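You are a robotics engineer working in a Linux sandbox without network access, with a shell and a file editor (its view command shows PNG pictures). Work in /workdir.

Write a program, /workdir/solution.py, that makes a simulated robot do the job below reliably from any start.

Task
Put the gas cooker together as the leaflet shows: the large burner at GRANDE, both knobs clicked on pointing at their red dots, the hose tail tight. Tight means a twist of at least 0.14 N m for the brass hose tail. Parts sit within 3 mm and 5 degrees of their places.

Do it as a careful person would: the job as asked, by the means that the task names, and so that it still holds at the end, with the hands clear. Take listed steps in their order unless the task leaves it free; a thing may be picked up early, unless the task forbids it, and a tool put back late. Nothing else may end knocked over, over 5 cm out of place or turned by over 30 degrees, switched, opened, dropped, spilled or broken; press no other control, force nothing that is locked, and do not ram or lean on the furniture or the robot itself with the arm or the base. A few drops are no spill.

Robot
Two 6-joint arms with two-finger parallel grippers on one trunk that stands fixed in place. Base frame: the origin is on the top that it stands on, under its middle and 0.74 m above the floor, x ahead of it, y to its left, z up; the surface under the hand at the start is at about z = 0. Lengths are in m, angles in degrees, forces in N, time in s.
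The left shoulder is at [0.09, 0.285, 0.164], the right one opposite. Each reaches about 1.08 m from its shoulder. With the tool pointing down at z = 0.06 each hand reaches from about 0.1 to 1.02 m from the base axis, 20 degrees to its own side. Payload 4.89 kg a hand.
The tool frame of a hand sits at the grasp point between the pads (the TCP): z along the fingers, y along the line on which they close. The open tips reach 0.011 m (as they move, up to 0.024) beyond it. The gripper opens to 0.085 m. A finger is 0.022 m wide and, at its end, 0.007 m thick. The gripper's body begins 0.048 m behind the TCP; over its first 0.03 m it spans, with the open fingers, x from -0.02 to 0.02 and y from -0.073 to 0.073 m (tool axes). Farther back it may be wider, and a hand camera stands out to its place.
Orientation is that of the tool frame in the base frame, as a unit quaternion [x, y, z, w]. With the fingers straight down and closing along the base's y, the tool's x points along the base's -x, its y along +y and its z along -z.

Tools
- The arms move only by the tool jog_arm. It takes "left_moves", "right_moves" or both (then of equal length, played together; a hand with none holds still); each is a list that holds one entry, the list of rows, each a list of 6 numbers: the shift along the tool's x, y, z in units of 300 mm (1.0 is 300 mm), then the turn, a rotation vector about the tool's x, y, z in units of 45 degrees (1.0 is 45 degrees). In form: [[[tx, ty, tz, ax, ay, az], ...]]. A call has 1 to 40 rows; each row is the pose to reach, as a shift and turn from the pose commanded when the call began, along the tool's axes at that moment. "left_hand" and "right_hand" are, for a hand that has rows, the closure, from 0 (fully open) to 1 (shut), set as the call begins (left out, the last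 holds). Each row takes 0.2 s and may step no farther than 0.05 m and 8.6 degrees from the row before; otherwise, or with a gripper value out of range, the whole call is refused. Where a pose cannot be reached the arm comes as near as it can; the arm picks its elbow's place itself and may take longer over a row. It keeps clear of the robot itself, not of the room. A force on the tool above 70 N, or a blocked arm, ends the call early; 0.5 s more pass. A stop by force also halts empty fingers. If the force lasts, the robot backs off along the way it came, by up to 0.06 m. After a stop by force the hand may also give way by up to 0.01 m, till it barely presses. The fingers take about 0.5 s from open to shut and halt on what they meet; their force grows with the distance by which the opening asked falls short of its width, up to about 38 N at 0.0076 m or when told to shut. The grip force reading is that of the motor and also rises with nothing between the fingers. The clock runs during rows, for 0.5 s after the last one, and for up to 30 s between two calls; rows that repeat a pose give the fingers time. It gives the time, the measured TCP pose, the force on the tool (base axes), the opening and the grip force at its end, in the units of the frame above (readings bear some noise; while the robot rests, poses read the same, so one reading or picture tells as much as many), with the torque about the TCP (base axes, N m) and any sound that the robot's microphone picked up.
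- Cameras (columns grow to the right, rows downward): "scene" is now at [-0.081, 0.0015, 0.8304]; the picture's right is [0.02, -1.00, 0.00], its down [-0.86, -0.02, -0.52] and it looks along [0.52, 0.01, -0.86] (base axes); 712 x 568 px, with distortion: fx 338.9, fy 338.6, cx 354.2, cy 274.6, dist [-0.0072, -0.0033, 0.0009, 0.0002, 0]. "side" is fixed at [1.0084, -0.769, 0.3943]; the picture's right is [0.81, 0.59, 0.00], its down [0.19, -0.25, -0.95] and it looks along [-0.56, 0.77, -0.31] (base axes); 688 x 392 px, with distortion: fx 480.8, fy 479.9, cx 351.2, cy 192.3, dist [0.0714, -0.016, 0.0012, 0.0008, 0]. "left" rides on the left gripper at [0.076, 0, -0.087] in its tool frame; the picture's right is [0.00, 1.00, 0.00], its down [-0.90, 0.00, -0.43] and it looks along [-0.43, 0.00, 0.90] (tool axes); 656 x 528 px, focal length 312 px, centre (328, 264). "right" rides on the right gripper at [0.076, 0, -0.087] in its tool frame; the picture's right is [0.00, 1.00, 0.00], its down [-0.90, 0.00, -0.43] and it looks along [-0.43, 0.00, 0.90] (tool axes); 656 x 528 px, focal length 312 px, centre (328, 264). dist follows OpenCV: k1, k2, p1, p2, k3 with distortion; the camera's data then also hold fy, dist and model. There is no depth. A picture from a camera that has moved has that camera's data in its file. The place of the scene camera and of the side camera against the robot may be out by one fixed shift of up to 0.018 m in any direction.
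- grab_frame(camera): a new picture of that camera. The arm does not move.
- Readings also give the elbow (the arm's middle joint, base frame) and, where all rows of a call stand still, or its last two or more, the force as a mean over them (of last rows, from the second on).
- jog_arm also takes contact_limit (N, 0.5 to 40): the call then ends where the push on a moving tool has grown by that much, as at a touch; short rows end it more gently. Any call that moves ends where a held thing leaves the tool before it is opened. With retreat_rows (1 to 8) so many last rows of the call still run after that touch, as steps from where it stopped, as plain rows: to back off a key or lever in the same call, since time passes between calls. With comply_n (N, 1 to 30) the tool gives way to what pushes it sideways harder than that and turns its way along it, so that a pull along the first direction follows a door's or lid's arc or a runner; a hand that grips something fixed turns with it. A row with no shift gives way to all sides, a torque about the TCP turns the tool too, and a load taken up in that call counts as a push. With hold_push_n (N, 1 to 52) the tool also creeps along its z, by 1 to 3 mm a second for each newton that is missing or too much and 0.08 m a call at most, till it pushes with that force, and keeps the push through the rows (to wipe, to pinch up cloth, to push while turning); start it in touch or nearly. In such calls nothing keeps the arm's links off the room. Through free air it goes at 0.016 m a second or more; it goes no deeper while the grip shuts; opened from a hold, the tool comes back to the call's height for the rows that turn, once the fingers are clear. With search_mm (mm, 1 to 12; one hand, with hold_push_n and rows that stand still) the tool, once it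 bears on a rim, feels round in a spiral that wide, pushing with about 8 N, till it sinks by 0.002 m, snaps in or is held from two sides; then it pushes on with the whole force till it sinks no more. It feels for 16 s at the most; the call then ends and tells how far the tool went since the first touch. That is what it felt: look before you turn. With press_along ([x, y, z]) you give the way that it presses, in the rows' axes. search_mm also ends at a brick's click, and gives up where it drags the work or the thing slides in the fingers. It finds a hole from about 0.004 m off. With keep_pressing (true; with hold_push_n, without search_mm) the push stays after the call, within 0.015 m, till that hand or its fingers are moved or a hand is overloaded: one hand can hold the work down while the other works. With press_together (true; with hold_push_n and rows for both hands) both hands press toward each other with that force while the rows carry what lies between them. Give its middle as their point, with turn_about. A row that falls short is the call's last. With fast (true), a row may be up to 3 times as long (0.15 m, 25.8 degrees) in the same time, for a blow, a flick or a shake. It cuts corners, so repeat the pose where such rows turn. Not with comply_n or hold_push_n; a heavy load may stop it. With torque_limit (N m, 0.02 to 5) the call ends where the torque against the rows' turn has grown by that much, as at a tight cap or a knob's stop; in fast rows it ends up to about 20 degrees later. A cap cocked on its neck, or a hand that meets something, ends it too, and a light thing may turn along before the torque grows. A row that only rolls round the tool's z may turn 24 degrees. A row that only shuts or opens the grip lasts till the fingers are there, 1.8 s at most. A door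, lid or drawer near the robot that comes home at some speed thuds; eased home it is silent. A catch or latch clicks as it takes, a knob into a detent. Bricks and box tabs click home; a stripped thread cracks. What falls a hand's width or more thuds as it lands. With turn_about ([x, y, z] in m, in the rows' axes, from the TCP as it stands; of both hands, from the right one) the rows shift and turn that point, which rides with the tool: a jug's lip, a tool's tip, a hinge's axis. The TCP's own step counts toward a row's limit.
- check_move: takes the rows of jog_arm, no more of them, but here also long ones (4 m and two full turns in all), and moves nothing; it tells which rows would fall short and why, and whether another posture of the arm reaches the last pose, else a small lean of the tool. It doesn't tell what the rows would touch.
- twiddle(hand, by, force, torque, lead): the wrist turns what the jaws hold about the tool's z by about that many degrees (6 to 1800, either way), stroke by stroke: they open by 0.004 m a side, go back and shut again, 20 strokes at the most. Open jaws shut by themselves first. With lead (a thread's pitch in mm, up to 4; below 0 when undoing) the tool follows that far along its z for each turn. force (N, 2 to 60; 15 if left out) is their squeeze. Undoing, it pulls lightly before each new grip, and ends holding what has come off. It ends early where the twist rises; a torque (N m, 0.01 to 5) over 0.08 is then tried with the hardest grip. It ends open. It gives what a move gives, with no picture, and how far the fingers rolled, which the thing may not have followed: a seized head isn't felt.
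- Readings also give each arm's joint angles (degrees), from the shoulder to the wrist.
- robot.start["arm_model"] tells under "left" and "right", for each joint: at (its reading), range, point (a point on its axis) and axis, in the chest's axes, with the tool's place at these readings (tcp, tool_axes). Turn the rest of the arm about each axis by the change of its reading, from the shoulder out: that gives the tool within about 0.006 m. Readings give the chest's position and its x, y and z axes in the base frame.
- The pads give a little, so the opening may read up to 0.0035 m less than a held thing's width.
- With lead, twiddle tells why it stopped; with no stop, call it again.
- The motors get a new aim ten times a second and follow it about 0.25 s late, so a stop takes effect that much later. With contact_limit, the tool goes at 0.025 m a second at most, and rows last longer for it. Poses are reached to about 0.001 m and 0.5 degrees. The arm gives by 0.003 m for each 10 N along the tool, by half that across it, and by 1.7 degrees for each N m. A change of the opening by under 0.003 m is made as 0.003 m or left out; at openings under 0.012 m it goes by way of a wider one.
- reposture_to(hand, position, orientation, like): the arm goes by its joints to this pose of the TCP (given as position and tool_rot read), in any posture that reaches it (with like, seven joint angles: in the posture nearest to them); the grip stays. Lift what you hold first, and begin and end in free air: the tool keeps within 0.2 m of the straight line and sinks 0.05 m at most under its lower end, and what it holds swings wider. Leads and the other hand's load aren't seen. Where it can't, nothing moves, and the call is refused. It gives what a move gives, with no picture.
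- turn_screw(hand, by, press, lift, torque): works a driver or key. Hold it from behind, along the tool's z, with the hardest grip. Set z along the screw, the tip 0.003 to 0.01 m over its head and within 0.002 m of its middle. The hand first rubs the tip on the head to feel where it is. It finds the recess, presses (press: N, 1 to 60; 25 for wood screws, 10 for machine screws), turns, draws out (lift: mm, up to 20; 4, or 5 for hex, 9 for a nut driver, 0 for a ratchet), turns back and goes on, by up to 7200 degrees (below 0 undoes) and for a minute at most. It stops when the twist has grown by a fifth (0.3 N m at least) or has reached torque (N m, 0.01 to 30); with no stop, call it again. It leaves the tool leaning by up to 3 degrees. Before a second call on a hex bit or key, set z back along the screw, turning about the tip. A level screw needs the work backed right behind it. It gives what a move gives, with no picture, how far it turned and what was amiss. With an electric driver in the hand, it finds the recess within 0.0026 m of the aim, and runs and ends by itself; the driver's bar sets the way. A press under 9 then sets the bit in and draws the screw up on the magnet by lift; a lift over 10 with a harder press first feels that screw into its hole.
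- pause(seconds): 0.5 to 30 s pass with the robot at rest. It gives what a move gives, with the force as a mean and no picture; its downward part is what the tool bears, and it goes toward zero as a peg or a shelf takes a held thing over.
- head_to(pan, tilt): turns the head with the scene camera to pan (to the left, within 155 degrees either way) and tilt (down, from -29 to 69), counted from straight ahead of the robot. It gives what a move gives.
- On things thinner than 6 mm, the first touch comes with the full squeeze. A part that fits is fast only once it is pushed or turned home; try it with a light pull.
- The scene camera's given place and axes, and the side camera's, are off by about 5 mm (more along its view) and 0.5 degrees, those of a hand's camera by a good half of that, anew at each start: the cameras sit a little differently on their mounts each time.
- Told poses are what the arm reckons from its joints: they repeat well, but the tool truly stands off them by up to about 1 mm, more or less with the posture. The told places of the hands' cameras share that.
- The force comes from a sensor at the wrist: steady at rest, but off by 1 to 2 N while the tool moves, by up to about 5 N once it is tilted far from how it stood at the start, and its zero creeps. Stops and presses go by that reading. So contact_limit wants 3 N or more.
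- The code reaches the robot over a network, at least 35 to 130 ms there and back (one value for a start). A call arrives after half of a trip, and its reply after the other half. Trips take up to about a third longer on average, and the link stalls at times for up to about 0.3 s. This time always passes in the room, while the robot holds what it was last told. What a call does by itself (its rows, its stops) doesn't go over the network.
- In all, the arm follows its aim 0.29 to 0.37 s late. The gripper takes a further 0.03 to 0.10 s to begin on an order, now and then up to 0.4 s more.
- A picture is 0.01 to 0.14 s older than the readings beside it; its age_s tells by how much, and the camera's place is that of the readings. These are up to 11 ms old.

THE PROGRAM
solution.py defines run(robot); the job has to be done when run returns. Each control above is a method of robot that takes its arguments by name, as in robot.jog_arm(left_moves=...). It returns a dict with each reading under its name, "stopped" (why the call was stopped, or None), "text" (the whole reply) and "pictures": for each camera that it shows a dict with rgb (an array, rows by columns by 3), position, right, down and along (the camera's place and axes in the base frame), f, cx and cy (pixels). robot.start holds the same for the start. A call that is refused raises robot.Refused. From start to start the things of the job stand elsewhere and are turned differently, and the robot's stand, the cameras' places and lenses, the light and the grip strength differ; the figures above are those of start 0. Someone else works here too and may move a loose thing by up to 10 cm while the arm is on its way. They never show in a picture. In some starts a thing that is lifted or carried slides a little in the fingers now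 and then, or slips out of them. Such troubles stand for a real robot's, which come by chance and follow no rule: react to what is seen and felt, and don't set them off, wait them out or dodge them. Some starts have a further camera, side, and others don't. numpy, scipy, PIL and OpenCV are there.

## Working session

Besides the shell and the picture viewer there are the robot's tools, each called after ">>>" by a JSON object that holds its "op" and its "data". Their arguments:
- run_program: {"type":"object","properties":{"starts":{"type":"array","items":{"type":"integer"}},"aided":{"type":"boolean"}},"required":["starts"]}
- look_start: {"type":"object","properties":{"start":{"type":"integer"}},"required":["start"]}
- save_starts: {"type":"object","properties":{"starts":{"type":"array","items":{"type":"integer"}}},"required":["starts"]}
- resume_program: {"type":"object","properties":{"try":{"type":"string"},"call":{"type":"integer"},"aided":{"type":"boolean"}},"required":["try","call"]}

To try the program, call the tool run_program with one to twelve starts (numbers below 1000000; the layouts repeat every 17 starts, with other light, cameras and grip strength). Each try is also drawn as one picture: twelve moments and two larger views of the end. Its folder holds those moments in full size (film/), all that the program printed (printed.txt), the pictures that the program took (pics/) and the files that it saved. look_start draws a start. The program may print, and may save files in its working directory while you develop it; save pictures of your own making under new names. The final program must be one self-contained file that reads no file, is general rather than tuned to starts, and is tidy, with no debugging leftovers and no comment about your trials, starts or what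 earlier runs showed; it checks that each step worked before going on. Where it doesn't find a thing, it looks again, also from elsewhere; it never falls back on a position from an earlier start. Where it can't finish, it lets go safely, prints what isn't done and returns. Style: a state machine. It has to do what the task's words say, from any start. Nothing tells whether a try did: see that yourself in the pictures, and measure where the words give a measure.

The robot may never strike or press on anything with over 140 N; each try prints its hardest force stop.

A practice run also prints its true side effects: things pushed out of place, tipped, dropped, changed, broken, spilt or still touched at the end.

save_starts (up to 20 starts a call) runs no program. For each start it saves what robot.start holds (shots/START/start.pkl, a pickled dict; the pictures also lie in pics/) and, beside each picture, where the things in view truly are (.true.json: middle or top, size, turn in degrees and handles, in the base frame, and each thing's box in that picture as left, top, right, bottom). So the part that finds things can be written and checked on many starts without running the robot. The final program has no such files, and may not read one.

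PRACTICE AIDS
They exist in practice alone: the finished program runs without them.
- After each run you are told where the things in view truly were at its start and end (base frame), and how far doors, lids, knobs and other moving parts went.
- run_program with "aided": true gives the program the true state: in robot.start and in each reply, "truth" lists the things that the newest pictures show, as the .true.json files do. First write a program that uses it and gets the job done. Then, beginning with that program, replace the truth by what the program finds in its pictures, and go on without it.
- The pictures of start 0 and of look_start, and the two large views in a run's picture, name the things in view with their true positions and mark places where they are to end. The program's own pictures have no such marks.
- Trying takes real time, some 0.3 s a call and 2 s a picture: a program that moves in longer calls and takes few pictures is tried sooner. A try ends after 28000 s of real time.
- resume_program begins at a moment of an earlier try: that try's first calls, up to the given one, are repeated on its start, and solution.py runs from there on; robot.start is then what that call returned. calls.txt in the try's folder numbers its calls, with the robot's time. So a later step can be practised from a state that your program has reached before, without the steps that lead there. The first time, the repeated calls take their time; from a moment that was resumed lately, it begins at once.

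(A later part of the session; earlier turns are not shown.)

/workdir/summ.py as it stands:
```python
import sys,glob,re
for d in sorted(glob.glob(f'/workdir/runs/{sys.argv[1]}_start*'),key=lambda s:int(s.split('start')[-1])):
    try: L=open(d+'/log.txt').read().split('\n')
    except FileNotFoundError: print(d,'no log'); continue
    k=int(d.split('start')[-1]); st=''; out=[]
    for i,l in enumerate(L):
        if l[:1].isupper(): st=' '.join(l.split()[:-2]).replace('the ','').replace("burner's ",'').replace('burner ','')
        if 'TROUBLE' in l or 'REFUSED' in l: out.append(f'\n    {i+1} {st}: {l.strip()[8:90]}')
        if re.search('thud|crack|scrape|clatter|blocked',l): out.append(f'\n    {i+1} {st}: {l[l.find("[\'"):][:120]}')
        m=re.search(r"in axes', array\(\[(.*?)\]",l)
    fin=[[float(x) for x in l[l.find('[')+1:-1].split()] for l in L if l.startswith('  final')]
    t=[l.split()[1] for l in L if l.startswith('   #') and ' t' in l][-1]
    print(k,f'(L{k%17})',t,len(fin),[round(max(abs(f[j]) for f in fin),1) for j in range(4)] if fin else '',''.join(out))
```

```bash
cd /workdir && cat src/8_task.py
```

```text
# ---------------------------------------------------------------- the job

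MAX_ATTEMPTS, MAX_SLIDES, MAX_STEPS = 11, 8, 500
LOOSE_LIMITS = (2.8, 3.0, 4.8, 4.8)  # of each misfit, beyond which a fitted part is set in anew
TAIL_PITCH = 1.25
TAIL_TORQUES = (0.25, 0.25, 0.25, 0.21, 0.18)  # N m; the lower ones are for a grip that slips
FAULTS = (Trouble, ArithmeticError, LookupError, TypeError, ValueError)  # an odd picture can upset a computation
SEARCH_POINTS = ((500, 340), (310, 340), (480, 60), (480, 560), (230, 480), (640, 250))
SEEK_POINTS = [np.array([x, y, 0.0]) for x in (310, 530) for y in (-480, -240, 0, 240, 480)]


class State(enum.Enum):
    SURVEY = enum.auto()
    NEXT = enum.auto()
    SLIDE = enum.auto()
    SEEK = enum.auto()
    FIND = enum.auto()
    APPROACH = enum.auto()
    TAKE = enum.auto()
    TURN = enum.auto()
    CARRY = enum.auto()
    SET = enum.auto()
    CLICK = enum.auto()
    SCREW = enum.auto()
    RELEASE = enum.auto()
    CHECK = enum.auto()
    INSPECT = enum.auto()
    RECOVER = enum.auto()
    LEAVE = enum.auto()
    END = enum.auto()


class Assembly:
    """The state machine. Each state is the method of its name, which gives the next state."""

    def __init__(self, robot):
        self.link, self.scene = Link(robot), Scene()
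        self.pilot = Pilot(self.link, self.scene)
        self.part = self.grip = self.origin = None
        self.inspected = self.given_up = self.base_confirmed = False
        self.leaflet_home = None  # its y at the start
        self.slide_by, self.slides, self.troubles = 0.0, 0, 0

    @property
    def hand(self):
        return self.pilot.hand

    def run(self):
        state, steps = State.SURVEY, 0
        while state is not State.END:
            steps += 1
            self.given_up |= steps > MAX_STEPS
            if steps > MAX_STEPS + 30:
                state = State.LEAVE
            try:
                state = getattr(self, state.name.lower())()
            except FAULTS as trouble:
                print(f"{state.name.lower()}{', ' + self.part.name if self.part else ''}: {trouble}")
                self.troubles += 1
                if isinstance(trouble, Dropped):
                    self.lose_load()
                state = State.RECOVER

    # -- finding out where things are

    def survey(self):
        for hand in self.pilot.hands.values():
            self.pilot.use(hand)
            self.look_for_cooker()
            view = self.look_for_leaflet()
            self.calibrate()
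            self.scene.find_leaflet(view)
        self.search()
        self.scene.sort_pairs()
        self.leaflet_home = self.scene.leaflet.pose[1, 3]
        return State.NEXT

    def look_for_cooker(self):
        for x, y in ((450, 30), (520, 60), (410, 90)):
            if self.scene.find_cooker(self.pilot.look_at(np.array([x, y * self.hand.side, PLATE_TOP]), 450, yaws=[0])):
                return
        raise Trouble("the cooker is not to be seen")

    def look_for_leaflet(self):
        """Finds the leaflet from high above. Gives the picture that shows it."""
        for x, y, slant in ((240, 0, -26), (240, 40, 0), (260, -40, -13)):
            view = self.pilot.look_at(np.array([x, y * self.hand.side, 130.0]), 420, slant, yaws=[0])
            if self.scene.find_leaflet(view):
                return view
        raise Trouble("the leaflet is not to be seen")

    def calibrate(self):
        """Learns how the hand's camera sits on its mount, from close pictures of the cooker."""
        cooker, side = self.scene.cooker, self.hand.side
        near = side * np.sign(cooker.pose[1, 0] or 1)
        aims = [((70 * near, 20), 200, 12, -90), ((45 * near, -50), 170, 24, 0), ((0, 0), 300, -12, 45),
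                ((70 * near, 30), 170, 24, 90), ((40 * near, 0), 210, 0, 160)]
        views = [self.pilot.look_at(carried(cooker.pose, np.array([*aim, PLATE_TOP])), distance, slant,
                                    [side * (yaw + more) for more in (0, -20, 20)])
                 for aim, distance, slant, yaw in aims]
        fitted = Thing(COOKER, cooker.pose)
        refine(fitted, views, (5, 5, 0.01, 0.01, 0.01, 1), self.scene.fitted(), (14, 10, 6, 4, 2.5, 1.5, 1.5),
               mount_slack=(3, 3, 3, 0.4, 0.4, 0.4))
        if edge_fits(fitted, views, self.scene.fitted()).mean() < 0.45:
            self.hand.camera.mount = np.eye(4)
            raise Trouble("the pictures of the cooker don't agree")
        self.scene.move_cooker(fitted.pose)

    def search(self):
        """Looks over the table, a stretch at a time, till no part is missing."""
        for x, y in SEARCH_POINTS:
            for hand in (self.hand, self.pilot.other(self.hand)):
                if self.scene.missing():
                    self.pilot.use(hand)
                    with contextlib.suppress(NoWay):
                        self.look_over(np.array([x, y * hand.side, 0.0]))

    def look_over(self, point):
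        """Looks for missing parts round a point, and from nearer at whatever may be one."""
        scene, side = self.scene, self.hand.side
        view = self.pilot.look_at(point, 400, yaws=[0, 30, -30, 60, -60])
        if scene.trays[side].pose is None:
            scene.find_tray(side, view)
        for doubt in scene.find_missing(view, point, 300, 0.6)[:5]:
            if scene.taker_of(doubt):
                self.look_closer(doubt)

    def look_closer(self, doubt):
        """Settles whether a sighting is a missing part. One that the arm can't get near to yet is taken for true."""
        scene = self.scene
        try:
            scene.find_missing(self.pilot.look_at(doubt.middle, 180 + doubt.shape.size), doubt.middle, 50, 0.45)
        except NoWay:
            scene.taker_of(doubt).pose = doubt.pose
        if scene.taker_of(doubt):
            scene.mistaken.append((doubt.shape, doubt.middle))

    def seek(self):
        """Looks for a part that may have tumbled, first where it was last, then farther off."""
        part, best = self.part, Find()
        clue = np.array([480.0, 0, 0]) if part.clue is None else part.clue
        part.tumbled = True
        self.scene.mistaken.clear()
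        for point in [clue, *sorted(SEEK_POINTS, key=lambda point: norm(point - clue))]:
            with contextlib.suppress(NoWay):
                find = self.look_round(np.array([*point[:2], 30]), 320, 170)
                if find.belief > LIKELY:
                    best = max(best, self.look_round(find.thing.middle, 180 + part.shape.size, 20))
            if best.belief > CERTAIN:
                break
        if best.belief < LIKELY:
            part.attempts += MAX_ATTEMPTS // 2
            raise Trouble("it is not to be seen")
        part.pose, part.views = best.thing.pose, best.views
        return State.NEXT

    def look_round(self, point, distance, radius):
        """Looks at a point from three sides. Gives the best find of the part within a radius of it."""
        if point[1] * self.hand.side < -200:
            self.pilot.use(self.pilot.other(self.hand))
        views = [self.pilot.look_at(point, distance, slant, range(yaw - 40, yaw + 41, 20))
                 for yaw, slant in ((0, 0), (80, 25), (-80, 25))]
        return self.scene.find_tumbled(self.part, views, point, radius)

    # -- one part after the other

    def next(self):
        """Chooses what comes next: the leaflet's next part, or whatever has to make room for it."""
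        scene = self.scene
        waiting = [part for part in scene.parts if not (part.fitted or self.given_up)]
        self.part = (scene.missing() + waiting)[0] if waiting else None
        if waiting and not self.part.tumbled:
            self.search()
        if waiting and scene.missing():
            self.part = scene.missing()[0]
            return State.SEEK
        if not (waiting or self.inspected or self.given_up):
            return State.INSPECT
        errands = [Errand(self.pilot, part) for part in waiting]
        self.slide_by = self.choose_slide(errands) if self.slides < MAX_SLIDES else 0
        obstacles = [thing for thing in scene.in_the_way(self.slide_by) if thing in waiting]
        if abs(self.slide_by) > 8 and not obstacles:
            return State.SLIDE
        if not waiting:
            return State.LEAVE
        self.part = (obstacles or waiting)[0]
        _, hand, passes_on = errands[waiting.index(self.part)].best_way(scene.leaflet)
        self.part.stage = scene.free_stage(self.part) if obstacles or passes_on else None
        self.pilot.use(hand)
        return State.FIND

    def choose_slide(self, errands):
        """How far to slide the leaflet along y: out of the arms' way, and in the end back to where it stood."""
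        scene = self.scene
        if not errands:
            back = self.leaflet_home - scene.leaflet.pose[1, 3]
            return back if abs(back) > 22 else 0
        if errands[0].best_way(scene.leaflet)[0] < 5:
            return 0

        def cost(slide):
            leaflet = Thing(LEAFLET, shift(y=slide) @ scene.leaflet.pose)
            obstacles = sum(6 if isinstance(thing, Part) else 1000 for thing in scene.in_the_way(slide))
            costs = [errand.best_way(leaflet)[0] for errand in errands]
            return costs[0] + sum(costs) + obstacles + abs(slide) / 40 + 4 * (slide != 0)

        return min(range(-200, 201, 10), key=cost)

    def slide(self):
        """Takes the leaflet by its upper edge and slides it along the table."""
        self.slides += 1
        leaflet = self.scene.leaflet
        hand, grip = self.pilot.choose_leaflet_grip(self.slide_by)
        self.pilot.use(hand)
        self.pilot.travel(grip @ shift(z=-APPROACH_HEIGHT), LEAFLET_OPENING)
        hand.settle(grip @ shift(z=-APPROACH_HEIGHT))
        try:
            if hand.feel(grip, 5):
                print("the fingers met the leaflet")
            else:
                hand.grip(0)
                start = hand.tool
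                hand.straight(shift(y=self.slide_by) @ start, stride=5, contact_limit=15)
                leaflet.pose = hand.tool @ inv(start) @ leaflet.pose
        finally:
            hand.grip(LEAFLET_OPENING)
            hand.straight(hand.tool @ shift(z=-APPROACH_HEIGHT), stride=15)
        self.look_for_leaflet()
        return State.NEXT

    def find(self):
        """Takes a close look at the part from above and, if that doesn't show it, from the other side."""
        part, yaws = self.part, range(0, 360, 30)
        if not part.tumbled:
            part.views.clear()
        for distance, slant in ((150, 0), (190, 20)):
            view = self.pilot.look_at(part.middle, distance + part.shape.size, slant, yaws)
            if self.scene.sight(part, view):
                self.scene.review(view, part)
                return State.NEXT if self.scene.missing() else State.APPROACH
            yaws = yaw_of(view.tool @ DOWN) + np.arange(90, 271, 30)
            part.views.pop()
        self.scene.mistaken.append((part.shape, part.middle))
        part.lose(part.middle)
        raise Trouble("it is not where it was seen")

    def approach(self):
        """Goes to just above the part and looks once more, to see how it lies and that it has not been moved."""
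        part = self.part
        self.grip = self.pilot.choose_grip(part, haste=0.005)
        for _ in range(4):
            if self.grip is None:
                break
            self.pilot.travel(above(part.pose @ self.grip.pose, APPROACH_HEIGHT), self.grip.opening)
            expected = part.middle
            part.failed_grips.append(part.pose @ self.grip.pose)
            if not self.scene.sight(part, self.hand.look()) or norm(part.middle - expected) > 8:
                raise Trouble("it has been moved")
            if not self.scene.measure(part):
                raise Trouble("the pictures of it don't agree")
            part.failed_grips.pop()
            self.grip = self.pilot.choose_grip(part, haste=0.1)
            if self.grip and norm(step_between(self.hand.tool, part.pose @ self.grip.pose)[3:]) < 10:
                return State.TAKE
        raise Trouble("there is no way to take it")

    def take(self):
        part, grip, hand = self.part, self.grip, self.hand
        goal = part.pose @ grip.pose
        part.failed_grips.append(goal)
        hand.settle(above(goal, APPROACH_HEIGHT - 5), grip.opening)
        if hand.feel(goal, 5):
            raise Trouble("the fingers met something")
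        hand.grip(0)
        if not self.holding():
            hand.grip(grip.opening)
            raise Trouble("the fingers did not close on it")
        x, _, z = step_between(hand.tool, goal)[:3]
        self.pilot.load, self.pilot.hold, self.origin = part, shift(x, 0, z) @ inv(grip.pose), hand.tool
        self.lift()
        part.failed_grips.pop()
        part.views, part.tumbled = [], grip.turning
        return State.TURN if grip.turning else State.CARRY

    def holding(self):
        return max(self.grip.width - 3.5, 2) < self.hand.opening < self.grip.width + 2.5

    def lift(self):
        """Lifts the part a little, or lets go of it if it is held fast."""
        if self.hand.straight(shift(z=20) @ self.hand.tool, stride=5, contact_limit=15):
            self.let_go()
            raise Trouble("it is held fast")

    def let_go(self):
        self.part.pose, self.pilot.load = self.hand.tool @ self.pilot.hold, None
        self.hand.grip(self.grip.width + 10)

    def turn(self):
        """Turns a part as far upright as the arm can, and lets it go on a free spot."""
        part, pilot, hand = self.part, self.pilot, self.hand
        part.attempts += 1
        _, goal = pilot.choose_release(part, pilot.hold, self.grip.width + 10, self.scene.free_spots(part))
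        if goal is None:
            raise Trouble("there is no spot to lay it down")
        pilot.travel(shift(z=25) @ goal)
        hand.straight(goal, stride=4, contact_limit=4)
        self.let_go()
        part.lose(part.middle, tumbled=True)
        hand.straight(shift(z=20) @ hand.tool @ shift(z=-50), stride=8)
        return State.NEXT if part.attempts <= MAX_ATTEMPTS else State.RECOVER

    def carry(self):
        """Brings the part over its place, a little to one side so that the camera sees both."""
        part, pilot = self.part, self.pilot
        _, goal = pilot.choose_setting(part, pilot.hold, self.grip.width + 9)
        if goal is None:
            raise Trouble("its place can't be reached")
        aside = 0 if part.shape in (DISH, SUPPORT) else -22
        pilot.travel(shift(aside * goal[0, 0], aside * goal[1, 0], part.entry + 26) @ goal)
        return State.SET

    def set(self):
        """Sees how the part lies in the fingers and where its place is, and lowers it till it bears."""
        part, pilot, hand, scene = self.part, self.pilot, self.hand, self.scene
        self.link.sounds.clear()
        if not self.holding():
            raise Dropped("it has left the fingers")
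        view = hand.look()
        self.see_hold(view)
        if not scene.follow_cooker([view]):
            self.count_attempt("the cooker is not where it was seen")
            self.look_for_cooker()
            return State.CARRY
        base = part.base if part.stage is None and not self.base_confirmed else None
        if base and not scene.sits(base, [view], LOOSE_LIMITS):
            self.base_confirmed = self.confirm(base)
            if not self.base_confirmed:
                print(f"{base.name} has come out of its place")
                base.fitted, part.stage = False, scene.free_stage(part)
            return State.CARRY
        seat, self.base_confirmed = scene.seat_of(part), False
        twist = yaw_of(inv(seat) @ part.pose)
        goal = seat @ turn(z=twist - (wrapped(twist, part.shape.period) if part.shape.period else 0)) @ inv(pilot.hold)
        hand.settle(shift(z=part.entry + 4) @ goal, stride=12)
        hand.straight(shift(z=-2.5) @ goal, stride=2.5, contact_limit=5)
        fastening = {KNOB: State.CLICK, TAIL: State.SCREW}.get(part.shape) if part.stage is None else None
        allowed = {State.CLICK: 4.0, State.SCREW: 7.2}.get(fastening, 2.5)
        if self.height_left() > allowed:
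            hand.press(8, search_mm=3)
        if self.height_left() > allowed:
            hand.straight(shift(z=part.entry + 15) @ hand.tool, stride=8)
            self.count_attempt("it does not go into its place")
            return State.CARRY
        return fastening or State.RELEASE

    def count_attempt(self, what):
        """Notes that a step has to be made again; every third time the part is laid down for a fresh start."""
        self.part.attempts += 1
        if self.part.attempts % 3 == 0:
            raise Trouble(what)
        print(f"{self.part.name}: {what}")

    def see_hold(self, view):
        """Measures the part's pose in the fingers, where it may have slid or swung."""
        part, pilot, tool = self.part, self.pilot, self.hand.tool
        pads = tool @ shift(z=tip_reach(self.hand.opening) - 4)
        expected, firm = tool @ pilot.hold, (0.2, 0.1, 0.2, 0.1, 0.5, 0.1)
        score, best = best_fit([Thing(part.shape, expected)], [view], firm, (), (2.5, 1.5), pads)
        slips = [Thing(part.shape, pads @ shift(z=z) @ turn(y=swing) @ inv(pads) @ expected)
                 for z, swing in itertools.product((0, 3, 6, 9), (0, -7, 7, -14, 14))]
        slip_score, slipped = best_fit(slips, [view], (0.25, 0.2, 3, 0.5, 4, 0.5), (), (5, 3, 1.5), pads)
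        if slip_score > 1.25 * score + 0.03:
            score, best = slip_score, slipped
        if score < 0.12:
            raise Trouble("it is not seen in the fingers")
        part.pose, pilot.hold = best.pose, inv(tool) @ best.pose

    def height_left(self):
        self.part.pose = self.hand.tool @ self.pilot.hold
        return self.scene.misfit(self.part)[1]

    def click(self):
        """Pushes a knob down its spindle, harder and harder, till it snaps home."""
        for force in (20, 32, 42, 52):
            self.hand.press(force)
            if any("snap" in sound or "click" in sound for sound in self.link.sounds):
                return State.RELEASE
        raise Trouble("it did not click")

    def screw(self):
        """Screws the hose tail on till it is tight."""
        for torque in TAIL_TORQUES:
            reply = self.link.call("twiddle", hand=self.hand.name, by=1800, lead=TAIL_PITCH, torque=torque)
            if "rose to the torque asked for" in reply["text"]:
                return State.RELEASE
            if "nothing" in reply["text"]:
                raise Dropped("it has come off the thread")
        raise Trouble("it does not get tight")

    def release(self):
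        self.let_go()
        self.hand.straight(shift(z=APPROACH_HEIGHT) @ self.hand.tool, stride=12)
        return State.CHECK

    def check(self):
        """Sees that the part sits in its place."""
        part, scene = self.part, self.scene
        self.hand.grip(FULL_OPENING)
        views = [self.hand.look()]
        if not ((scene.follow_cooker(views) and scene.sits(part, views)) or self.confirm(part)):
            raise Trouble("it does not sit in its place")
        part.fitted, part.stage, self.inspected = part.stage is None, None, False
        return State.NEXT

    def confirm(self, part):
        """Finds the cooker anew and looks at a part's place from two sides. Tells whether it sits there."""
        self.look_for_cooker()
        place, side = self.scene.seat_of(part)[:3, 3], self.hand.side
        views = [self.pilot.look_at(place, 170 + part.shape.size, 12, [side * (yaw + more) for more in (0, -25, 25)])
                 for yaw in (-40, 70)]
        self.scene.follow_cooker(views)
        return self.scene.sits(part, views, LOOSE_LIMITS)

    def inspect(self):
        """Looks over the finished cooker, for parts that have been shifted since they were set."""
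        scene = self.scene
        views = [self.pilot.look_at(carried(scene.cooker.pose, np.array([x, y, PLATE_TOP])), 260, 6)
                 for x, y in ((95, 50), (0, -50), (-90, 20))]
        scene.follow_cooker(views)
        covered = [part.base for part in scene.parts]
        for part in scene.parts:
            if part not in covered and not (scene.sits(part, views, LOOSE_LIMITS) or self.confirm(part)):
                print(f"{part.name} has come out of its place")
                part.fitted, part.attempts = False, part.attempts + 2
        self.inspected = True
        return State.NEXT

    # -- when something goes wrong, and at the end

    def lose_load(self):
        """Notes that the part has fallen, somewhere on the last stretch of its way."""
        if self.pilot.load:
            here = (self.hand.tool @ self.pilot.hold)[:3, 3]
            back = (self.origin @ self.pilot.hold)[:3, 3] - here
            self.part.lose(here + back * min(0.5, 70 / (norm(back) + 1)), tumbled=True)
        self.pilot.load = None

    def put_back(self):
        """Sets the held part down where it was taken from or, if there is no way back, right under the hand."""
        hand, goal = self.hand, self.origin
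        if hand.opening < self.grip.width + 2.5:
            try:
                self.lift()
                self.pilot.travel(shift(z=30) @ goal)
            except NoWay:
                goal, self.part.tumbled = shift(z=-hand.tool[2, 3]) @ hand.tool, True
            with contextlib.suppress(NoWay):
                hand.straight(shift(z=-1) @ goal, stride=4, contact_limit=4)
        self.let_go()

    def recover(self):
        """Gets the hand empty and clear after a trouble, and gives up if there have been too many."""
        if self.part:
            self.part.attempts += 1
            self.given_up |= self.part.attempts > MAX_ATTEMPTS or self.troubles > 30
        if self.troubles > (3 if self.leaflet_home is None else 40):
            return State.LEAVE
        if self.pilot.load:
            self.put_back()
        if self.hand.tool[2, 3] < 160:
            with contextlib.suppress(NoWay):
                self.hand.straight(above(self.hand.tool, APPROACH_HEIGHT), stride=10)
        return State.SURVEY if self.leaflet_home is None else State.NEXT

    def leave(self):
        """Lets go, takes the hands away and tells what is not done."""
        for action in (self.put_back if self.pilot.load else None, lambda: self.pilot.use(self.pilot.other(self.hand))):
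            try:
                if action:
                    action()
            except FAULTS as trouble:
                print(f"while leaving: {trouble}")
        undone = [part.name for part in self.scene.parts if not part.fitted]
        print("Not done: " + ", ".join(undone) if undone else "The cooker is put together.")
        return State.END


def run(robot):
    Assembly(robot).run()
```

>>> {"op": "run_program", "data": {"starts": [136,135,110,123,126,129,133,143,144,145]}}

```text
start 136: the program ran to its end; ended at 690 s after 328 calls; force stops 0; side effects: none; picture: runs/030_start136/film.png
truly, at the start (base frame, m): gas cooker body middle [0.502, -0.023, 0.04], turned 93.0 degrees; steel drip dish middle [0.573, -0.389, 0.01], turned 93.0 degrees; large burner head middle [0.535, -0.276, 0.017], turned 93.0 degrees; large brass flame ring middle [0.453, -0.28, 0.012], turned 93.0 degrees; large black burner cap middle [0.258, -0.308, 0.007], turned -151.0 degrees; black pan support middle [0.422, -0.401, 0.031], turned 93.0 degrees; steel drip dish middle [0.557, 0.34, 0.01], turned 90.0 degrees; small burner head middle [0.504, 0.243, 0.016], turned -57.0 degrees; small brass flame ring middle [0.443, 0.225, 0.012], turned 90.0 degrees; small black burner cap middle [0.302, 0.229, 0.009], turned 156.0 degrees; black pan support middle [0.405, 0.344, 0.031], turned 90.0 degrees; black cooker knob middle [0.615, -0.266, 0.015], turned 73.0 degrees; black cooker knob middle [0.605, 0.22, 0.015], turned 110.0 degrees; brass hose tail middle [0.627, 0.278, 0.023], turned 90.0 degrees; small burner tray middle [0.485, 0.3, 0.007], turned 90.0 degrees; large burner tray middle [0.499, -0.353, 0.007], turned 93.0 degrees
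truly, at the end (base frame, m): gas cooker body middle [0.502, -0.023, 0.04], turned 94.0 degrees; steel drip dish middle [0.499, -0.112, 0.072], turned 127.0 degrees; large burner head middle [0.499, -0.111, 0.079], turned 127.0 degrees; large brass flame ring middle [0.499, -0.112, 0.092], turned 127.0 degrees; large black burner cap middle [0.498, -0.112, 0.1], turned -119.0 degrees; black pan support middle [0.499, -0.112, 0.093], turned 94.0 degrees; steel drip dish middle [0.487, 0.065, 0.072], turned 64.0 degrees; small burner head middle [0.487, 0.064, 0.079], turned -84.0 degrees; small brass flame ring middle [0.488, 0.064, 0.092], turned 63.0 degrees; small black burner cap middle [0.488, 0.065, 0.1], turned 128.0 degrees; black pan support middle [0.487, 0.064, 0.093], turned 94.0 degrees; black cooker knob middle [0.604, -0.062, 0.079], turned 94.0 degrees; black cooker knob middle [0.598, 0.028, 0.079], turned 93.0 degrees; brass hose tail middle [0.377, 0.099, 0.087], turned -68.0 degrees
truly, parts that move: brown mailer left inner wall turns from 90 (shut) to 0 (open) degrees: 0 at the start, 0 to 0 on the way, 0 at the end
approach, the large burner's knob: it has been moved
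The cooker is put together.

start 135: the program ran to its end; ended at 742 s after 311 calls; force stops 0; side effects: none; picture: runs/030_start135/film.png
truly, at the start (base frame, m): gas cooker body middle [0.483, 0.009, 0.04], turned 94.0 degrees; steel drip dish middle [0.557, -0.35, 0.01], turned 90.0 degrees; large burner head middle [0.525, -0.235, 0.017], turned 90.0 degrees; large brass flame ring middle [0.443, -0.235, 0.012], turned 90.0 degrees; large black burner cap middle [0.228, -0.261, 0.007], turned -34.0 degrees; black pan support middle [0.405, -0.354, 0.031], turned 90.0 degrees; steel drip dish middle [0.557, 0.39, 0.01], turned 90.0 degrees; small burner head middle [0.502, 0.264, 0.016], turned 157.0 degrees; small brass flame ring middle [0.443, 0.275, 0.012], turned 90.0 degrees; small black burner cap middle [0.267, 0.287, 0.007], turned -102.0 degrees; black pan support middle [0.425, 0.402, 0.031], turned 178.0 degrees; black cooker knob middle [0.605, -0.23, 0.015], turned 70.0 degrees; black cooker knob middle [0.605, 0.27, 0.015], turned 110.0 degrees; brass hose tail middle [0.627, 0.328, 0.023], turned 90.0 degrees; small burner tray middle [0.485, 0.35, 0.007], turned 90.0 degrees; large burner tray middle [0.485, -0.31, 0.007], turned 90.0 degrees
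truly, at the end (base frame, m): gas cooker body middle [0.483, 0.009, 0.04], turned 94.0 degrees; steel drip dish middle [0.479, -0.08, 0.072], turned 124.0 degrees; large burner head middle [0.48, -0.079, 0.079], turned 94.0 degrees; large brass flame ring middle [0.48, -0.079, 0.092], turned 94.0 degrees; large black burner cap middle [0.479, -0.08, 0.1], turned -30.0 degrees; black pan support middle [0.48, -0.08, 0.093], turned 94.0 degrees; steel drip dish middle [0.467, 0.096, 0.072], turned 64.0 degrees; small burner head middle [0.469, 0.097, 0.079], turned 159.0 degrees; small brass flame ring middle [0.469, 0.096, 0.092], turned 64.0 degrees; small black burner cap middle [0.469, 0.096, 0.1], turned -128.0 degrees; black pan support middle [0.469, 0.096, 0.093], turned 94.0 degrees; black cooker knob middle [0.585, -0.029, 0.079], turned 94.0 degrees; black cooker knob middle [0.579, 0.061, 0.079], turned 93.0 degrees; brass hose tail middle [0.358, 0.131, 0.087], turned 68.0 degrees
carry, the large burner's pan support: stopped in row 3 (right hand): the held thing left the tool; the commanded pose is now the measured one
The cooker is put together.

start 110: the program ran to its end; ended at 748 s after 345 calls; force stops 1, the hardest at 70 N; side effects: none; picture: runs/030_start110/film.png
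truly, at the start (base frame, m): gas cooker body middle [0.509, -0.026, 0.04], turned 94.0 degrees; steel drip dish middle [0.557, -0.4, 0.01], turned 90.0 degrees; large burner head middle [0.525, -0.285, 0.017], turned 90.0 degrees; large brass flame ring middle [0.443, -0.285, 0.012], turned 90.0 degrees; large black burner cap middle [0.259, -0.308, 0.007], turned 70.0 degrees; black pan support middle [0.405, -0.404, 0.031], turned 90.0 degrees; steel drip dish middle [0.557, 0.34, 0.01], turned 90.0 degrees; small burner head middle [0.525, 0.225, 0.017], turned 90.0 degrees; small brass flame ring middle [0.423, 0.244, 0.012], turned 151.0 degrees; small black burner cap middle [0.344, 0.21, 0.011], turned -13.0 degrees; black pan support middle [0.405, 0.344, 0.031], turned 90.0 degrees; black cooker knob middle [0.605, -0.28, 0.015], turned 70.0 degrees; black cooker knob middle [0.605, 0.22, 0.015], turned 110.0 degrees; brass hose tail middle [0.627, 0.278, 0.023], turned 90.0 degrees; small burner tray middle [0.485, 0.3, 0.007], turned 90.0 degrees; large burner tray middle [0.485, -0.36, 0.007], turned 90.0 degrees
truly, at the end (base frame, m): gas cooker body middle [0.509, -0.026, 0.04], turned 94.0 degrees; steel drip dish middle [0.507, -0.114, 0.072], turned 127.0 degrees; large burner head middle [0.507, -0.115, 0.079], turned 124.0 degrees; large brass flame ring middle [0.506, -0.115, 0.092], turned 124.0 degrees; large black burner cap middle [0.506, -0.115, 0.1], turned 105.0 degrees; black pan support middle [0.507, -0.115, 0.093], turned 94.0 degrees; steel drip dish middle [0.492, 0.061, 0.072], turned 61.0 degrees; small burner head middle [0.493, 0.061, 0.079], turned 64.0 degrees; small brass flame ring middle [0.493, 0.062, 0.092],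 turned 125.0 degrees; small black burner cap middle [0.493, 0.061, 0.1], turned 35.0 degrees; black pan support middle [0.494, 0.061, 0.093], turned 94.0 degrees; black cooker knob middle [0.611, -0.063, 0.079], turned 95.0 degrees; black cooker knob middle [0.604, 0.026, 0.079], turned 95.0 degrees; brass hose tail middle [0.382, 0.094, 0.087], turned -103.0 degrees
approach, the large burner's drip dish: it has been moved
take, the small burner cap: stopped in row 3 (left hand): the held thing left the tool; the commanded pose is now the measured one
take, the small burner cap: stopped in row 1 (left hand): the force on the tool passed its limit at 70 N (the readings are from after the stop); the commanded pose is now the measured one
The cooker is put together.

start 123: the program ran to its end; ended at 796 s after 343 calls; force stops 0; side effects: none; picture: runs/030_start123/film.png
truly, at the start (base frame, m): gas cooker body middle [0.508, -0.081, 0.04], turned 3.0 degrees; steel drip dish middle [0.562, -0.497, 0.01], turned 91.0 degrees; large burner head middle [0.527, -0.383, 0.017], turned 91.0 degrees; large brass flame ring middle [0.446, -0.385, 0.012], turned 91.0 degrees; large black burner cap middle [0.247, -0.429, 0.007], turned 43.0 degrees; black pan support middle [0.41, -0.505, 0.031], turned 91.0 degrees; steel drip dish middle [0.568, 0.233, 0.01], turned 91.0 degrees; small burner head middle [0.538, 0.118, 0.017], turned 91.0 degrees; small brass flame ring middle [0.456, 0.116, 0.012], turned 91.0 degrees; small black burner cap middle [0.279, 0.139, 0.007], turned 23.0 degrees; black pan support middle [0.416, 0.235, 0.031], turned 91.0 degrees; black cooker knob middle [0.607, -0.376, 0.015], turned 71.0 degrees; black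 cooker knob middle [0.618, 0.114, 0.015], turned 111.0 degrees; brass hose tail middle [0.639, 0.172, 0.023], turned 91.0 degrees; small burner tray middle [0.496, 0.192, 0.007], turned 91.0 degrees; large burner tray middle [0.489, -0.459, 0.007], turned 91.0 degrees
truly, at the end (base frame, m): gas cooker body middle [0.508, -0.081, 0.04], turned 4.0 degrees; steel drip dish middle [0.419, -0.077, 0.072], turned 155.0 degrees; large burner head middle [0.419, -0.077, 0.079], turned 120.0 degrees; large brass flame ring middle [0.418, -0.077, 0.092], turned 124.0 degrees; large black burner cap middle [0.418, -0.077, 0.1], turned 106.0 degrees; black pan support middle [0.418, -0.078, 0.093], turned -176.0 degrees; steel drip dish middle [0.594, -0.067, 0.072], turned 65.0 degrees; small burner head middle [0.595, -0.066, 0.079], turned 64.0 degrees; small brass flame ring middle [0.594, -0.066, 0.092], turned 94.0 degrees; small black burner cap middle [0.594, -0.066, 0.1], turned 30.0 degrees; black pan support middle [0.594, -0.066, 0.093], turned 94.0 degrees; black cooker knob middle [0.469, -0.182, 0.079], turned 4.0 degrees; black cooker knob middle [0.559, -0.177, 0.079], turned 4.0 degrees; brass hose tail middle [0.63, 0.044, 0.087], turned 103.0 degrees
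take, the large flame ring: stopped in row 4 (right hand): the held thing left the tool; the commanded pose is now the measured one
The cooker is put together.

start 126: the program ran to its end; ended at 674 s after 310 calls; force stops 0; side effects: none; picture: runs/030_start126/film.png
truly, at the start (base frame, m): gas cooker body middle [0.461, -0.044, 0.04], turned 88.0 degrees; steel drip dish middle [0.557, -0.4, 0.01], turned 90.0 degrees; large burner head middle [0.525, -0.285, 0.017], turned 90.0 degrees; large brass flame ring middle [0.443, -0.285, 0.012], turned 90.0 degrees; large black burner cap middle [0.301, -0.322, 0.01], turned -96.0 degrees; black pan support middle [0.405, -0.404, 0.031], turned 90.0 degrees; steel drip dish middle [0.563, 0.342, 0.01], turned 91.0 degrees; small burner head middle [0.531, 0.204, 0.017], turned 44.0 degrees; small brass flame ring middle [0.459, 0.233, 0.012], turned -75.0 degrees; small black burner cap middle [0.386, 0.24, 0.011], turned -63.0 degrees; black pan support middle [0.411, 0.342, 0.031], turned 91.0 degrees; black cooker knob middle [0.605, -0.28, 0.015], turned 70.0 degrees; black cooker knob middle [0.614, 0.223, 0.015], turned 111.0 degrees; brass hose tail middle [0.635, 0.281, 0.023], turned 91.0 degrees; small burner tray middle [0.492, 0.3, 0.007], turned 91.0 degrees; large burner tray middle [0.485, -0.36, 0.007], turned 90.0 degrees
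truly, at the end (base frame, m): gas cooker body middle [0.461, -0.044, 0.04], turned 88.0 degrees; steel drip dish middle [0.449, -0.132, 0.072], turned 119.0 degrees; large burner head middle [0.449, -0.131, 0.079], turned 118.0 degrees; large brass flame ring middle [0.45, -0.131, 0.092], turned 117.0 degrees; large black burner cap middle [0.45, -0.131, 0.1], turned -70.0 degrees; black pan support middle [0.45, -0.132, 0.093], turned 88.0 degrees; steel drip dish middle [0.454, 0.045, 0.072], turned 62.0 degrees; small burner head middle [0.454, 0.045, 0.079], turned 14.0 degrees; small brass flame ring middle [0.455, 0.045, 0.092], turned -106.0 degrees; small black burner cap middle [0.455, 0.045, 0.1], turned -97.0 degrees; black pan support middle [0.454, 0.044, 0.093], turned 89.0 degrees; black cooker knob middle [0.558, -0.092, 0.079], turned 88.0 degrees; black cooker knob middle [0.561, -0.002, 0.079], turned 88.0 degrees; brass hose tail middle [0.348, 0.089, 0.087], turned -88.0 degrees
take, the large burner's knob: the fingers did not close on it
The cooker is put together.

start 129: the program ran to its end; ended at 854 s after 368 calls; force stops 0; side effects: none; picture: runs/030_start129/film.png
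truly, at the start (base frame, m): gas cooker body middle [0.498, -0.078, 0.04], turned 94.0 degrees; steel drip dish middle [0.557, -0.45, 0.01], turned 90.0 degrees; large burner head middle [0.525, -0.335, 0.017], turned 90.0 degrees; large brass flame ring middle [0.443, -0.335, 0.012], turned 90.0 degrees; large black burner cap middle [0.363, -0.335, 0.012], turned 90.0 degrees; black pan support middle [0.405, -0.454, 0.031], turned 90.0 degrees; steel drip dish middle [0.557, 0.29, 0.01], turned 90.0 degrees; small burner head middle [0.525, 0.175, 0.017], turned 90.0 degrees; small brass flame ring middle [0.471, 0.156, 0.013], turned 180.0 degrees; small black burner cap middle [0.306, 0.169, 0.009], turned 12.0 degrees; black pan support middle [0.405, 0.294, 0.031], turned 90.0 degrees; black cooker knob middle [0.605, -0.33, 0.015], turned 70.0 degrees; black cooker knob middle [0.605, 0.17, 0.015], turned 110.0 degrees; brass hose tail middle [0.627, 0.228, 0.023], turned 90.0 degrees; small burner tray middle [0.485, 0.25, 0.007], turned 90.0 degrees; large burner tray middle [0.485, -0.41, 0.007], turned 90.0 degrees
truly, at the end (base frame, m): gas cooker body middle [0.498, -0.078, 0.04], turned 94.0 degrees; steel drip dish middle [0.495, -0.167, 0.072], turned 124.0 degrees; large burner head middle [0.495, -0.166, 0.079], turned 123.0 degrees; large brass flame ring middle [0.495, -0.167, 0.092], turned 125.0 degrees; large black burner cap middle [0.495, -0.166, 0.1], turned 123.0 degrees; black pan support middle [0.496, -0.167, 0.093], turned 94.0 degrees; steel drip dish middle [0.483, 0.01, 0.072], turned 67.0 degrees; small burner head middle [0.482, 0.01, 0.079], turned 64.0 degrees; small brass flame ring middle [0.482, 0.01, 0.092],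 turned 154.0 degrees; small black burner cap middle [0.482, 0.01, 0.1], turned -14.0 degrees; black pan support middle [0.482, 0.009, 0.093], turned 94.0 degrees; black cooker knob middle [0.6, -0.116, 0.079], turned 94.0 degrees; black cooker knob middle [0.593, -0.026, 0.079], turned 94.0 degrees; brass hose tail middle [0.372, 0.044, 0.087], turned 11.0 degrees
take, the small burner head: stopped in row 4 (left hand): the held thing left the tool; the commanded pose is now the measured one
carry, the small flame ring: stopped in row 3 (left hand): the held thing left the tool; the commanded pose is now the measured one
The cooker is put together.

start 133: the program ran to its end; ended at 730 s after 317 calls; force stops 0; side effects: none; picture: runs/030_start133/film.png
truly, at the start (base frame, m): gas cooker body middle [0.493, -0.03, 0.04], turned -99.0 degrees; steel drip dish middle [0.557, -0.4, 0.01], turned 90.0 degrees; large burner head middle [0.525, -0.285, 0.017], turned 90.0 degrees; large brass flame ring middle [0.435, -0.275, 0.012], turned -179.0 degrees; large black burner cap middle [0.363, -0.285, 0.012], turned 90.0 degrees; black pan support middle [0.405, -0.404, 0.031], turned 90.0 degrees; steel drip dish middle [0.557, 0.34, 0.01], turned 90.0 degrees; small burner head middle [0.525, 0.225, 0.017], turned 90.0 degrees; small brass flame ring middle [0.443, 0.225, 0.012], turned 90.0 degrees; small black burner cap middle [0.363, 0.225, 0.012], turned 90.0 degrees; black pan support middle [0.405, 0.344, 0.031], turned 90.0 degrees; black cooker knob middle [0.605, -0.28, 0.015], turned 70.0 degrees; black cooker knob middle [0.605, 0.22, 0.015], turned 110.0 degrees; brass hose tail middle [0.627, 0.278, 0.023], turned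 90.0 degrees; small burner tray middle [0.485, 0.3, 0.007], turned 90.0 degrees; large burner tray middle [0.485, -0.36, 0.007], turned 90.0 degrees
truly, at the end (base frame, m): gas cooker body middle [0.493, -0.03, 0.04], turned -99.0 degrees; steel drip dish middle [0.516, 0.055, 0.072], turned 141.0 degrees; large burner head middle [0.516, 0.055, 0.079], turned 111.0 degrees; large brass flame ring middle [0.516, 0.055, 0.092], turned -157.0 degrees; large black burner cap middle [0.516, 0.055, 0.1], turned 111.0 degrees; black pan support middle [0.516, 0.055, 0.093], turned 171.0 degrees; steel drip dish middle [0.489, -0.119, 0.072], turned 51.0 degrees; small burner head middle [0.489, -0.119, 0.079], turned 51.0 degrees; small brass flame ring middle [0.489, -0.119, 0.092], turned 51.0 degrees; small black burner cap middle [0.489, -0.119, 0.1], turned 52.0 degrees; black pan support middle [0.489, -0.12, 0.093], turned -9.0 degrees; black cooker knob middle [0.403, 0.029, 0.079], turned -99.0 degrees; black cooker knob middle [0.389, -0.059, 0.079], turned -99.0 degrees; brass hose tail middle [0.589, -0.177, 0.087], turned 55.0 degrees
The cooker is put together.

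start 143: the program ran to its end; ended at 643 s after 304 calls; force stops 0; side effects: none; picture: runs/030_start143/film.png
truly, at the start (base frame, m): gas cooker body middle [0.461, -0.044, 0.04], turned 88.0 degrees; steel drip dish middle [0.557, -0.4, 0.01], turned 90.0 degrees; large burner head middle [0.525, -0.285, 0.017], turned 90.0 degrees; large brass flame ring middle [0.443, -0.285, 0.012], turned 90.0 degrees; large black burner cap middle [0.301, -0.322, 0.01], turned -96.0 degrees; black pan support middle [0.405, -0.404, 0.031], turned 90.0 degrees; steel drip dish middle [0.563, 0.342, 0.01], turned 91.0 degrees; small burner head middle [0.531, 0.204, 0.017], turned 44.0 degrees; small brass flame ring middle [0.459, 0.233, 0.012], turned -75.0 degrees; small black burner cap middle [0.386, 0.24, 0.011], turned -63.0 degrees; black pan support middle [0.411, 0.342, 0.031], turned 91.0 degrees; black cooker knob middle [0.605, -0.28, 0.015], turned 70.0 degrees; black cooker knob middle [0.614, 0.223, 0.015], turned 111.0 degrees; brass hose tail middle [0.635, 0.281, 0.023], turned 91.0 degrees; large burner tray middle [0.485, -0.36, 0.007], turned 90.0 degrees; small burner tray middle [0.492, 0.3, 0.007], turned 91.0 degrees
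truly, at the end (base frame, m): gas cooker body middle [0.461, -0.044, 0.04], turned 88.0 degrees; steel drip dish middle [0.449, -0.132, 0.072], turned 121.0 degrees; large burner head middle [0.449, -0.131, 0.079], turned 118.0 degrees; large brass flame ring middle [0.448, -0.132, 0.092], turned 118.0 degrees; large black burner cap middle [0.448, -0.132, 0.1], turned -68.0 degrees; black pan support middle [0.449, -0.132, 0.093], turned 88.0 degrees; steel drip dish middle [0.454, 0.044, 0.072], turned 60.0 degrees; small burner head middle [0.454, 0.044, 0.079], turned 13.0 degrees; small brass flame ring middle [0.455, 0.044, 0.092], turned -107.0 degrees; small black burner cap middle [0.454, 0.044, 0.1], turned -95.0 degrees; black pan support middle [0.454, 0.044, 0.093], turned 88.0 degrees; black cooker knob middle [0.558, -0.092, 0.079], turned 88.0 degrees; black cooker knob middle [0.561, -0.002, 0.079], turned 88.0 degrees; brass hose tail middle [0.348, 0.089, 0.087], turned 62.0 degrees
The cooker is put together.

start 144: the program ran to its end; ended at 658 s after 311 calls; force stops 0; side effects: none; picture: runs/030_start144/film.png
truly, at the start (base frame, m): gas cooker body middle [0.509, -0.026, 0.04], turned 94.0 degrees; steel drip dish middle [0.557, -0.4, 0.01], turned 90.0 degrees; large burner head middle [0.525, -0.285, 0.017], turned 90.0 degrees; large brass flame ring middle [0.443, -0.285, 0.012], turned 90.0 degrees; large black burner cap middle [0.259, -0.308, 0.007], turned 70.0 degrees; black pan support middle [0.405, -0.404, 0.031], turned 90.0 degrees; steel drip dish middle [0.557, 0.34, 0.01], turned 90.0 degrees; small burner head middle [0.525, 0.225, 0.017], turned 90.0 degrees; small brass flame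 ring middle [0.423, 0.244, 0.012], turned 151.0 degrees; small black burner cap middle [0.344, 0.21, 0.011], turned -13.0 degrees; black pan support middle [0.405, 0.344, 0.031], turned 90.0 degrees; black cooker knob middle [0.605, -0.28, 0.015], turned 70.0 degrees; black cooker knob middle [0.605, 0.22, 0.015], turned 110.0 degrees; brass hose tail middle [0.627, 0.278, 0.023], turned 90.0 degrees; small burner tray middle [0.485, 0.3, 0.007], turned 90.0 degrees; large burner tray middle [0.485, -0.36, 0.007], turned 90.0 degrees
truly, at the end (base frame, m): gas cooker body middle [0.509, -0.026, 0.04], turned 94.0 degrees; steel drip dish middle [0.507, -0.114, 0.072], turned 126.0 degrees; large burner head middle [0.506, -0.115, 0.079], turned 125.0 degrees; large brass flame ring middle [0.507, -0.115, 0.092], turned 125.0 degrees; large black burner cap middle [0.506, -0.114, 0.1], turned 105.0 degrees; black pan support middle [0.507, -0.115, 0.093], turned 94.0 degrees; steel drip dish middle [0.493, 0.061, 0.072], turned 65.0 degrees; small burner head middle [0.494, 0.061, 0.079], turned 65.0 degrees; small brass flame ring middle [0.494, 0.062, 0.092], turned 125.0 degrees; small black burner cap middle [0.493, 0.062, 0.1], turned -6.0 degrees; black pan support middle [0.493, 0.061, 0.093], turned 95.0 degrees; black cooker knob middle [0.611, -0.063, 0.079], turned 95.0 degrees; black cooker knob middle [0.604, 0.026, 0.079], turned 95.0 degrees; brass hose tail middle [0.382, 0.095, 0.087], turned 68.0 degrees
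The cooker is put together.

start 145: the program ran to its end; ended at 602 s after 282 calls; force stops 0; side effects: none; picture: runs/030_start145/film.png
truly, at the start (base frame, m): gas cooker body middle [0.471, -0.023, 0.04], turned 93.0 degrees; steel drip dish middle [0.554, -0.402, 0.01], turned 88.0 degrees; large burner head middle [0.526, -0.286, 0.017], turned 88.0 degrees; large brass flame ring middle [0.444, -0.284, 0.012], turned 88.0 degrees; large black burner cap middle [0.364, -0.281, 0.012], turned 88.0 degrees; black pan support middle [0.402, -0.402, 0.031], turned 88.0 degrees; steel drip dish middle [0.557, 0.34, 0.01], turned 90.0 degrees; small burner head middle [0.525, 0.225, 0.017], turned 90.0 degrees; small brass flame ring middle [0.443, 0.225, 0.012], turned 90.0 degrees; small black burner cap middle [0.274, 0.259, 0.007], turned 158.0 degrees; black pan support middle [0.405, 0.344, 0.031], turned 90.0 degrees; black cooker knob middle [0.606, -0.284, 0.015], turned 68.0 degrees; black cooker knob middle [0.605, 0.22, 0.015], turned 110.0 degrees; brass hose tail middle [0.627, 0.278, 0.023], turned 90.0 degrees; small burner tray middle [0.485, 0.3, 0.007], turned 90.0 degrees; large burner tray middle [0.484, -0.36, 0.007], turned 88.0 degrees
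truly, at the end (base frame, m): gas cooker body middle [0.471, -0.023, 0.04], turned 93.0 degrees; steel drip dish middle [0.466, -0.111, 0.072], turned 121.0 degrees; large burner head middle [0.467, -0.111, 0.079], turned 122.0 degrees; large brass flame ring middle [0.466, -0.112, 0.092], turned 122.0 degrees; large black burner cap middle [0.467, -0.112, 0.1], turned 93.0 degrees; black pan support middle [0.466, -0.112, 0.093], turned 93.0 degrees; steel drip dish middle [0.458, 0.064, 0.072], turned 63.0 degrees; small burner head middle [0.458, 0.064, 0.079], turned 63.0 degrees; small brass flame ring middle [0.458, 0.064, 0.092], turned 63.0 degrees; small black burner cap middle [0.458, 0.064, 0.1], turned 131.0 degrees; black pan support middle [0.458, 0.064, 0.093], turned 93.0 degrees; black cooker knob middle [0.572, -0.063, 0.079], turned 93.0 degrees; black cooker knob middle [0.568, 0.027, 0.079], turned 93.0 degrees; brass hose tail middle [0.348, 0.101, 0.087], turned 67.0 degrees
The cooker is put together.
```

```bash
cd /workdir && python3 summ.py 030 | cut -c1-220 | head -60; grep -n "TROUBLE" runs/030_start110/log.txt; ls runs/030_start110
```

```text
110 (L8) t748 13 [0.8, 0.8, 1.4, 0.9] 
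    100 APPROACH large drip dish: it has been moved
    347 TAKE small cap: stopped in row 3 (left hand): the held thing left the tool; the commanded pose is 
    383 TAKE small cap: stopped in row 1 (left hand): the force on the tool passed its limit at 70 N (the 
123 (L4) t796 13 [0.9, 0.5, 0.9, 0.9] 
    298 TAKE large flame ring: stopped in row 4 (right hand): the held thing left the tool; the commanded pose is
126 (L7) t674 13 [1.4, 0.8, 1.3, 0.6] 
    477 TAKE large knob: the fingers did not close on it
129 (L10) t854 13 [1.1, 0.7, 2.4, 0.8] 
    223 TAKE small head: stopped in row 4 (left hand): the held thing left the tool; the commanded pose is 
    379 CARRY small flame ring: stopped in row 3 (left hand): the held thing left the tool; the commanded pose is 
133 (L14) t730 13 [0.8, 0.7, 0.5, 0.6] 
135 (L16) t742 13 [1.4, 1.4, 3.2, 0.5] 
    398 CARRY large pan support: stopped in row 3 (right hand): the held thing left the tool; the commanded pose is
136 (L0) t690 13 [1.6, 0.8, 1.5, 1.1] 
    510 APPROACH large knob: it has been moved
143 (L7) t643 13 [0.9, 1.1, 1.0, 0.2] 
144 (L8) t658 13 [1.0, 0.8, 1.3, 1.1] 
145 (L9) t602 13 [1.1, 0.6, 0.8, 0.3] 
100:  TROUBLE it has been moved
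347:  TROUBLE stopped in row 3 (left hand): the held thing left the tool; the commanded pose is now the measured one
383:  TROUBLE stopped in row 1 (left hand): the force on the tool passed its limit at 70 N (the readings are from after the stop); the commanded pose is now the measured one
calls.txt
film
film.png
log.txt
pics
printed.txt
solution.py
views.pkl
```

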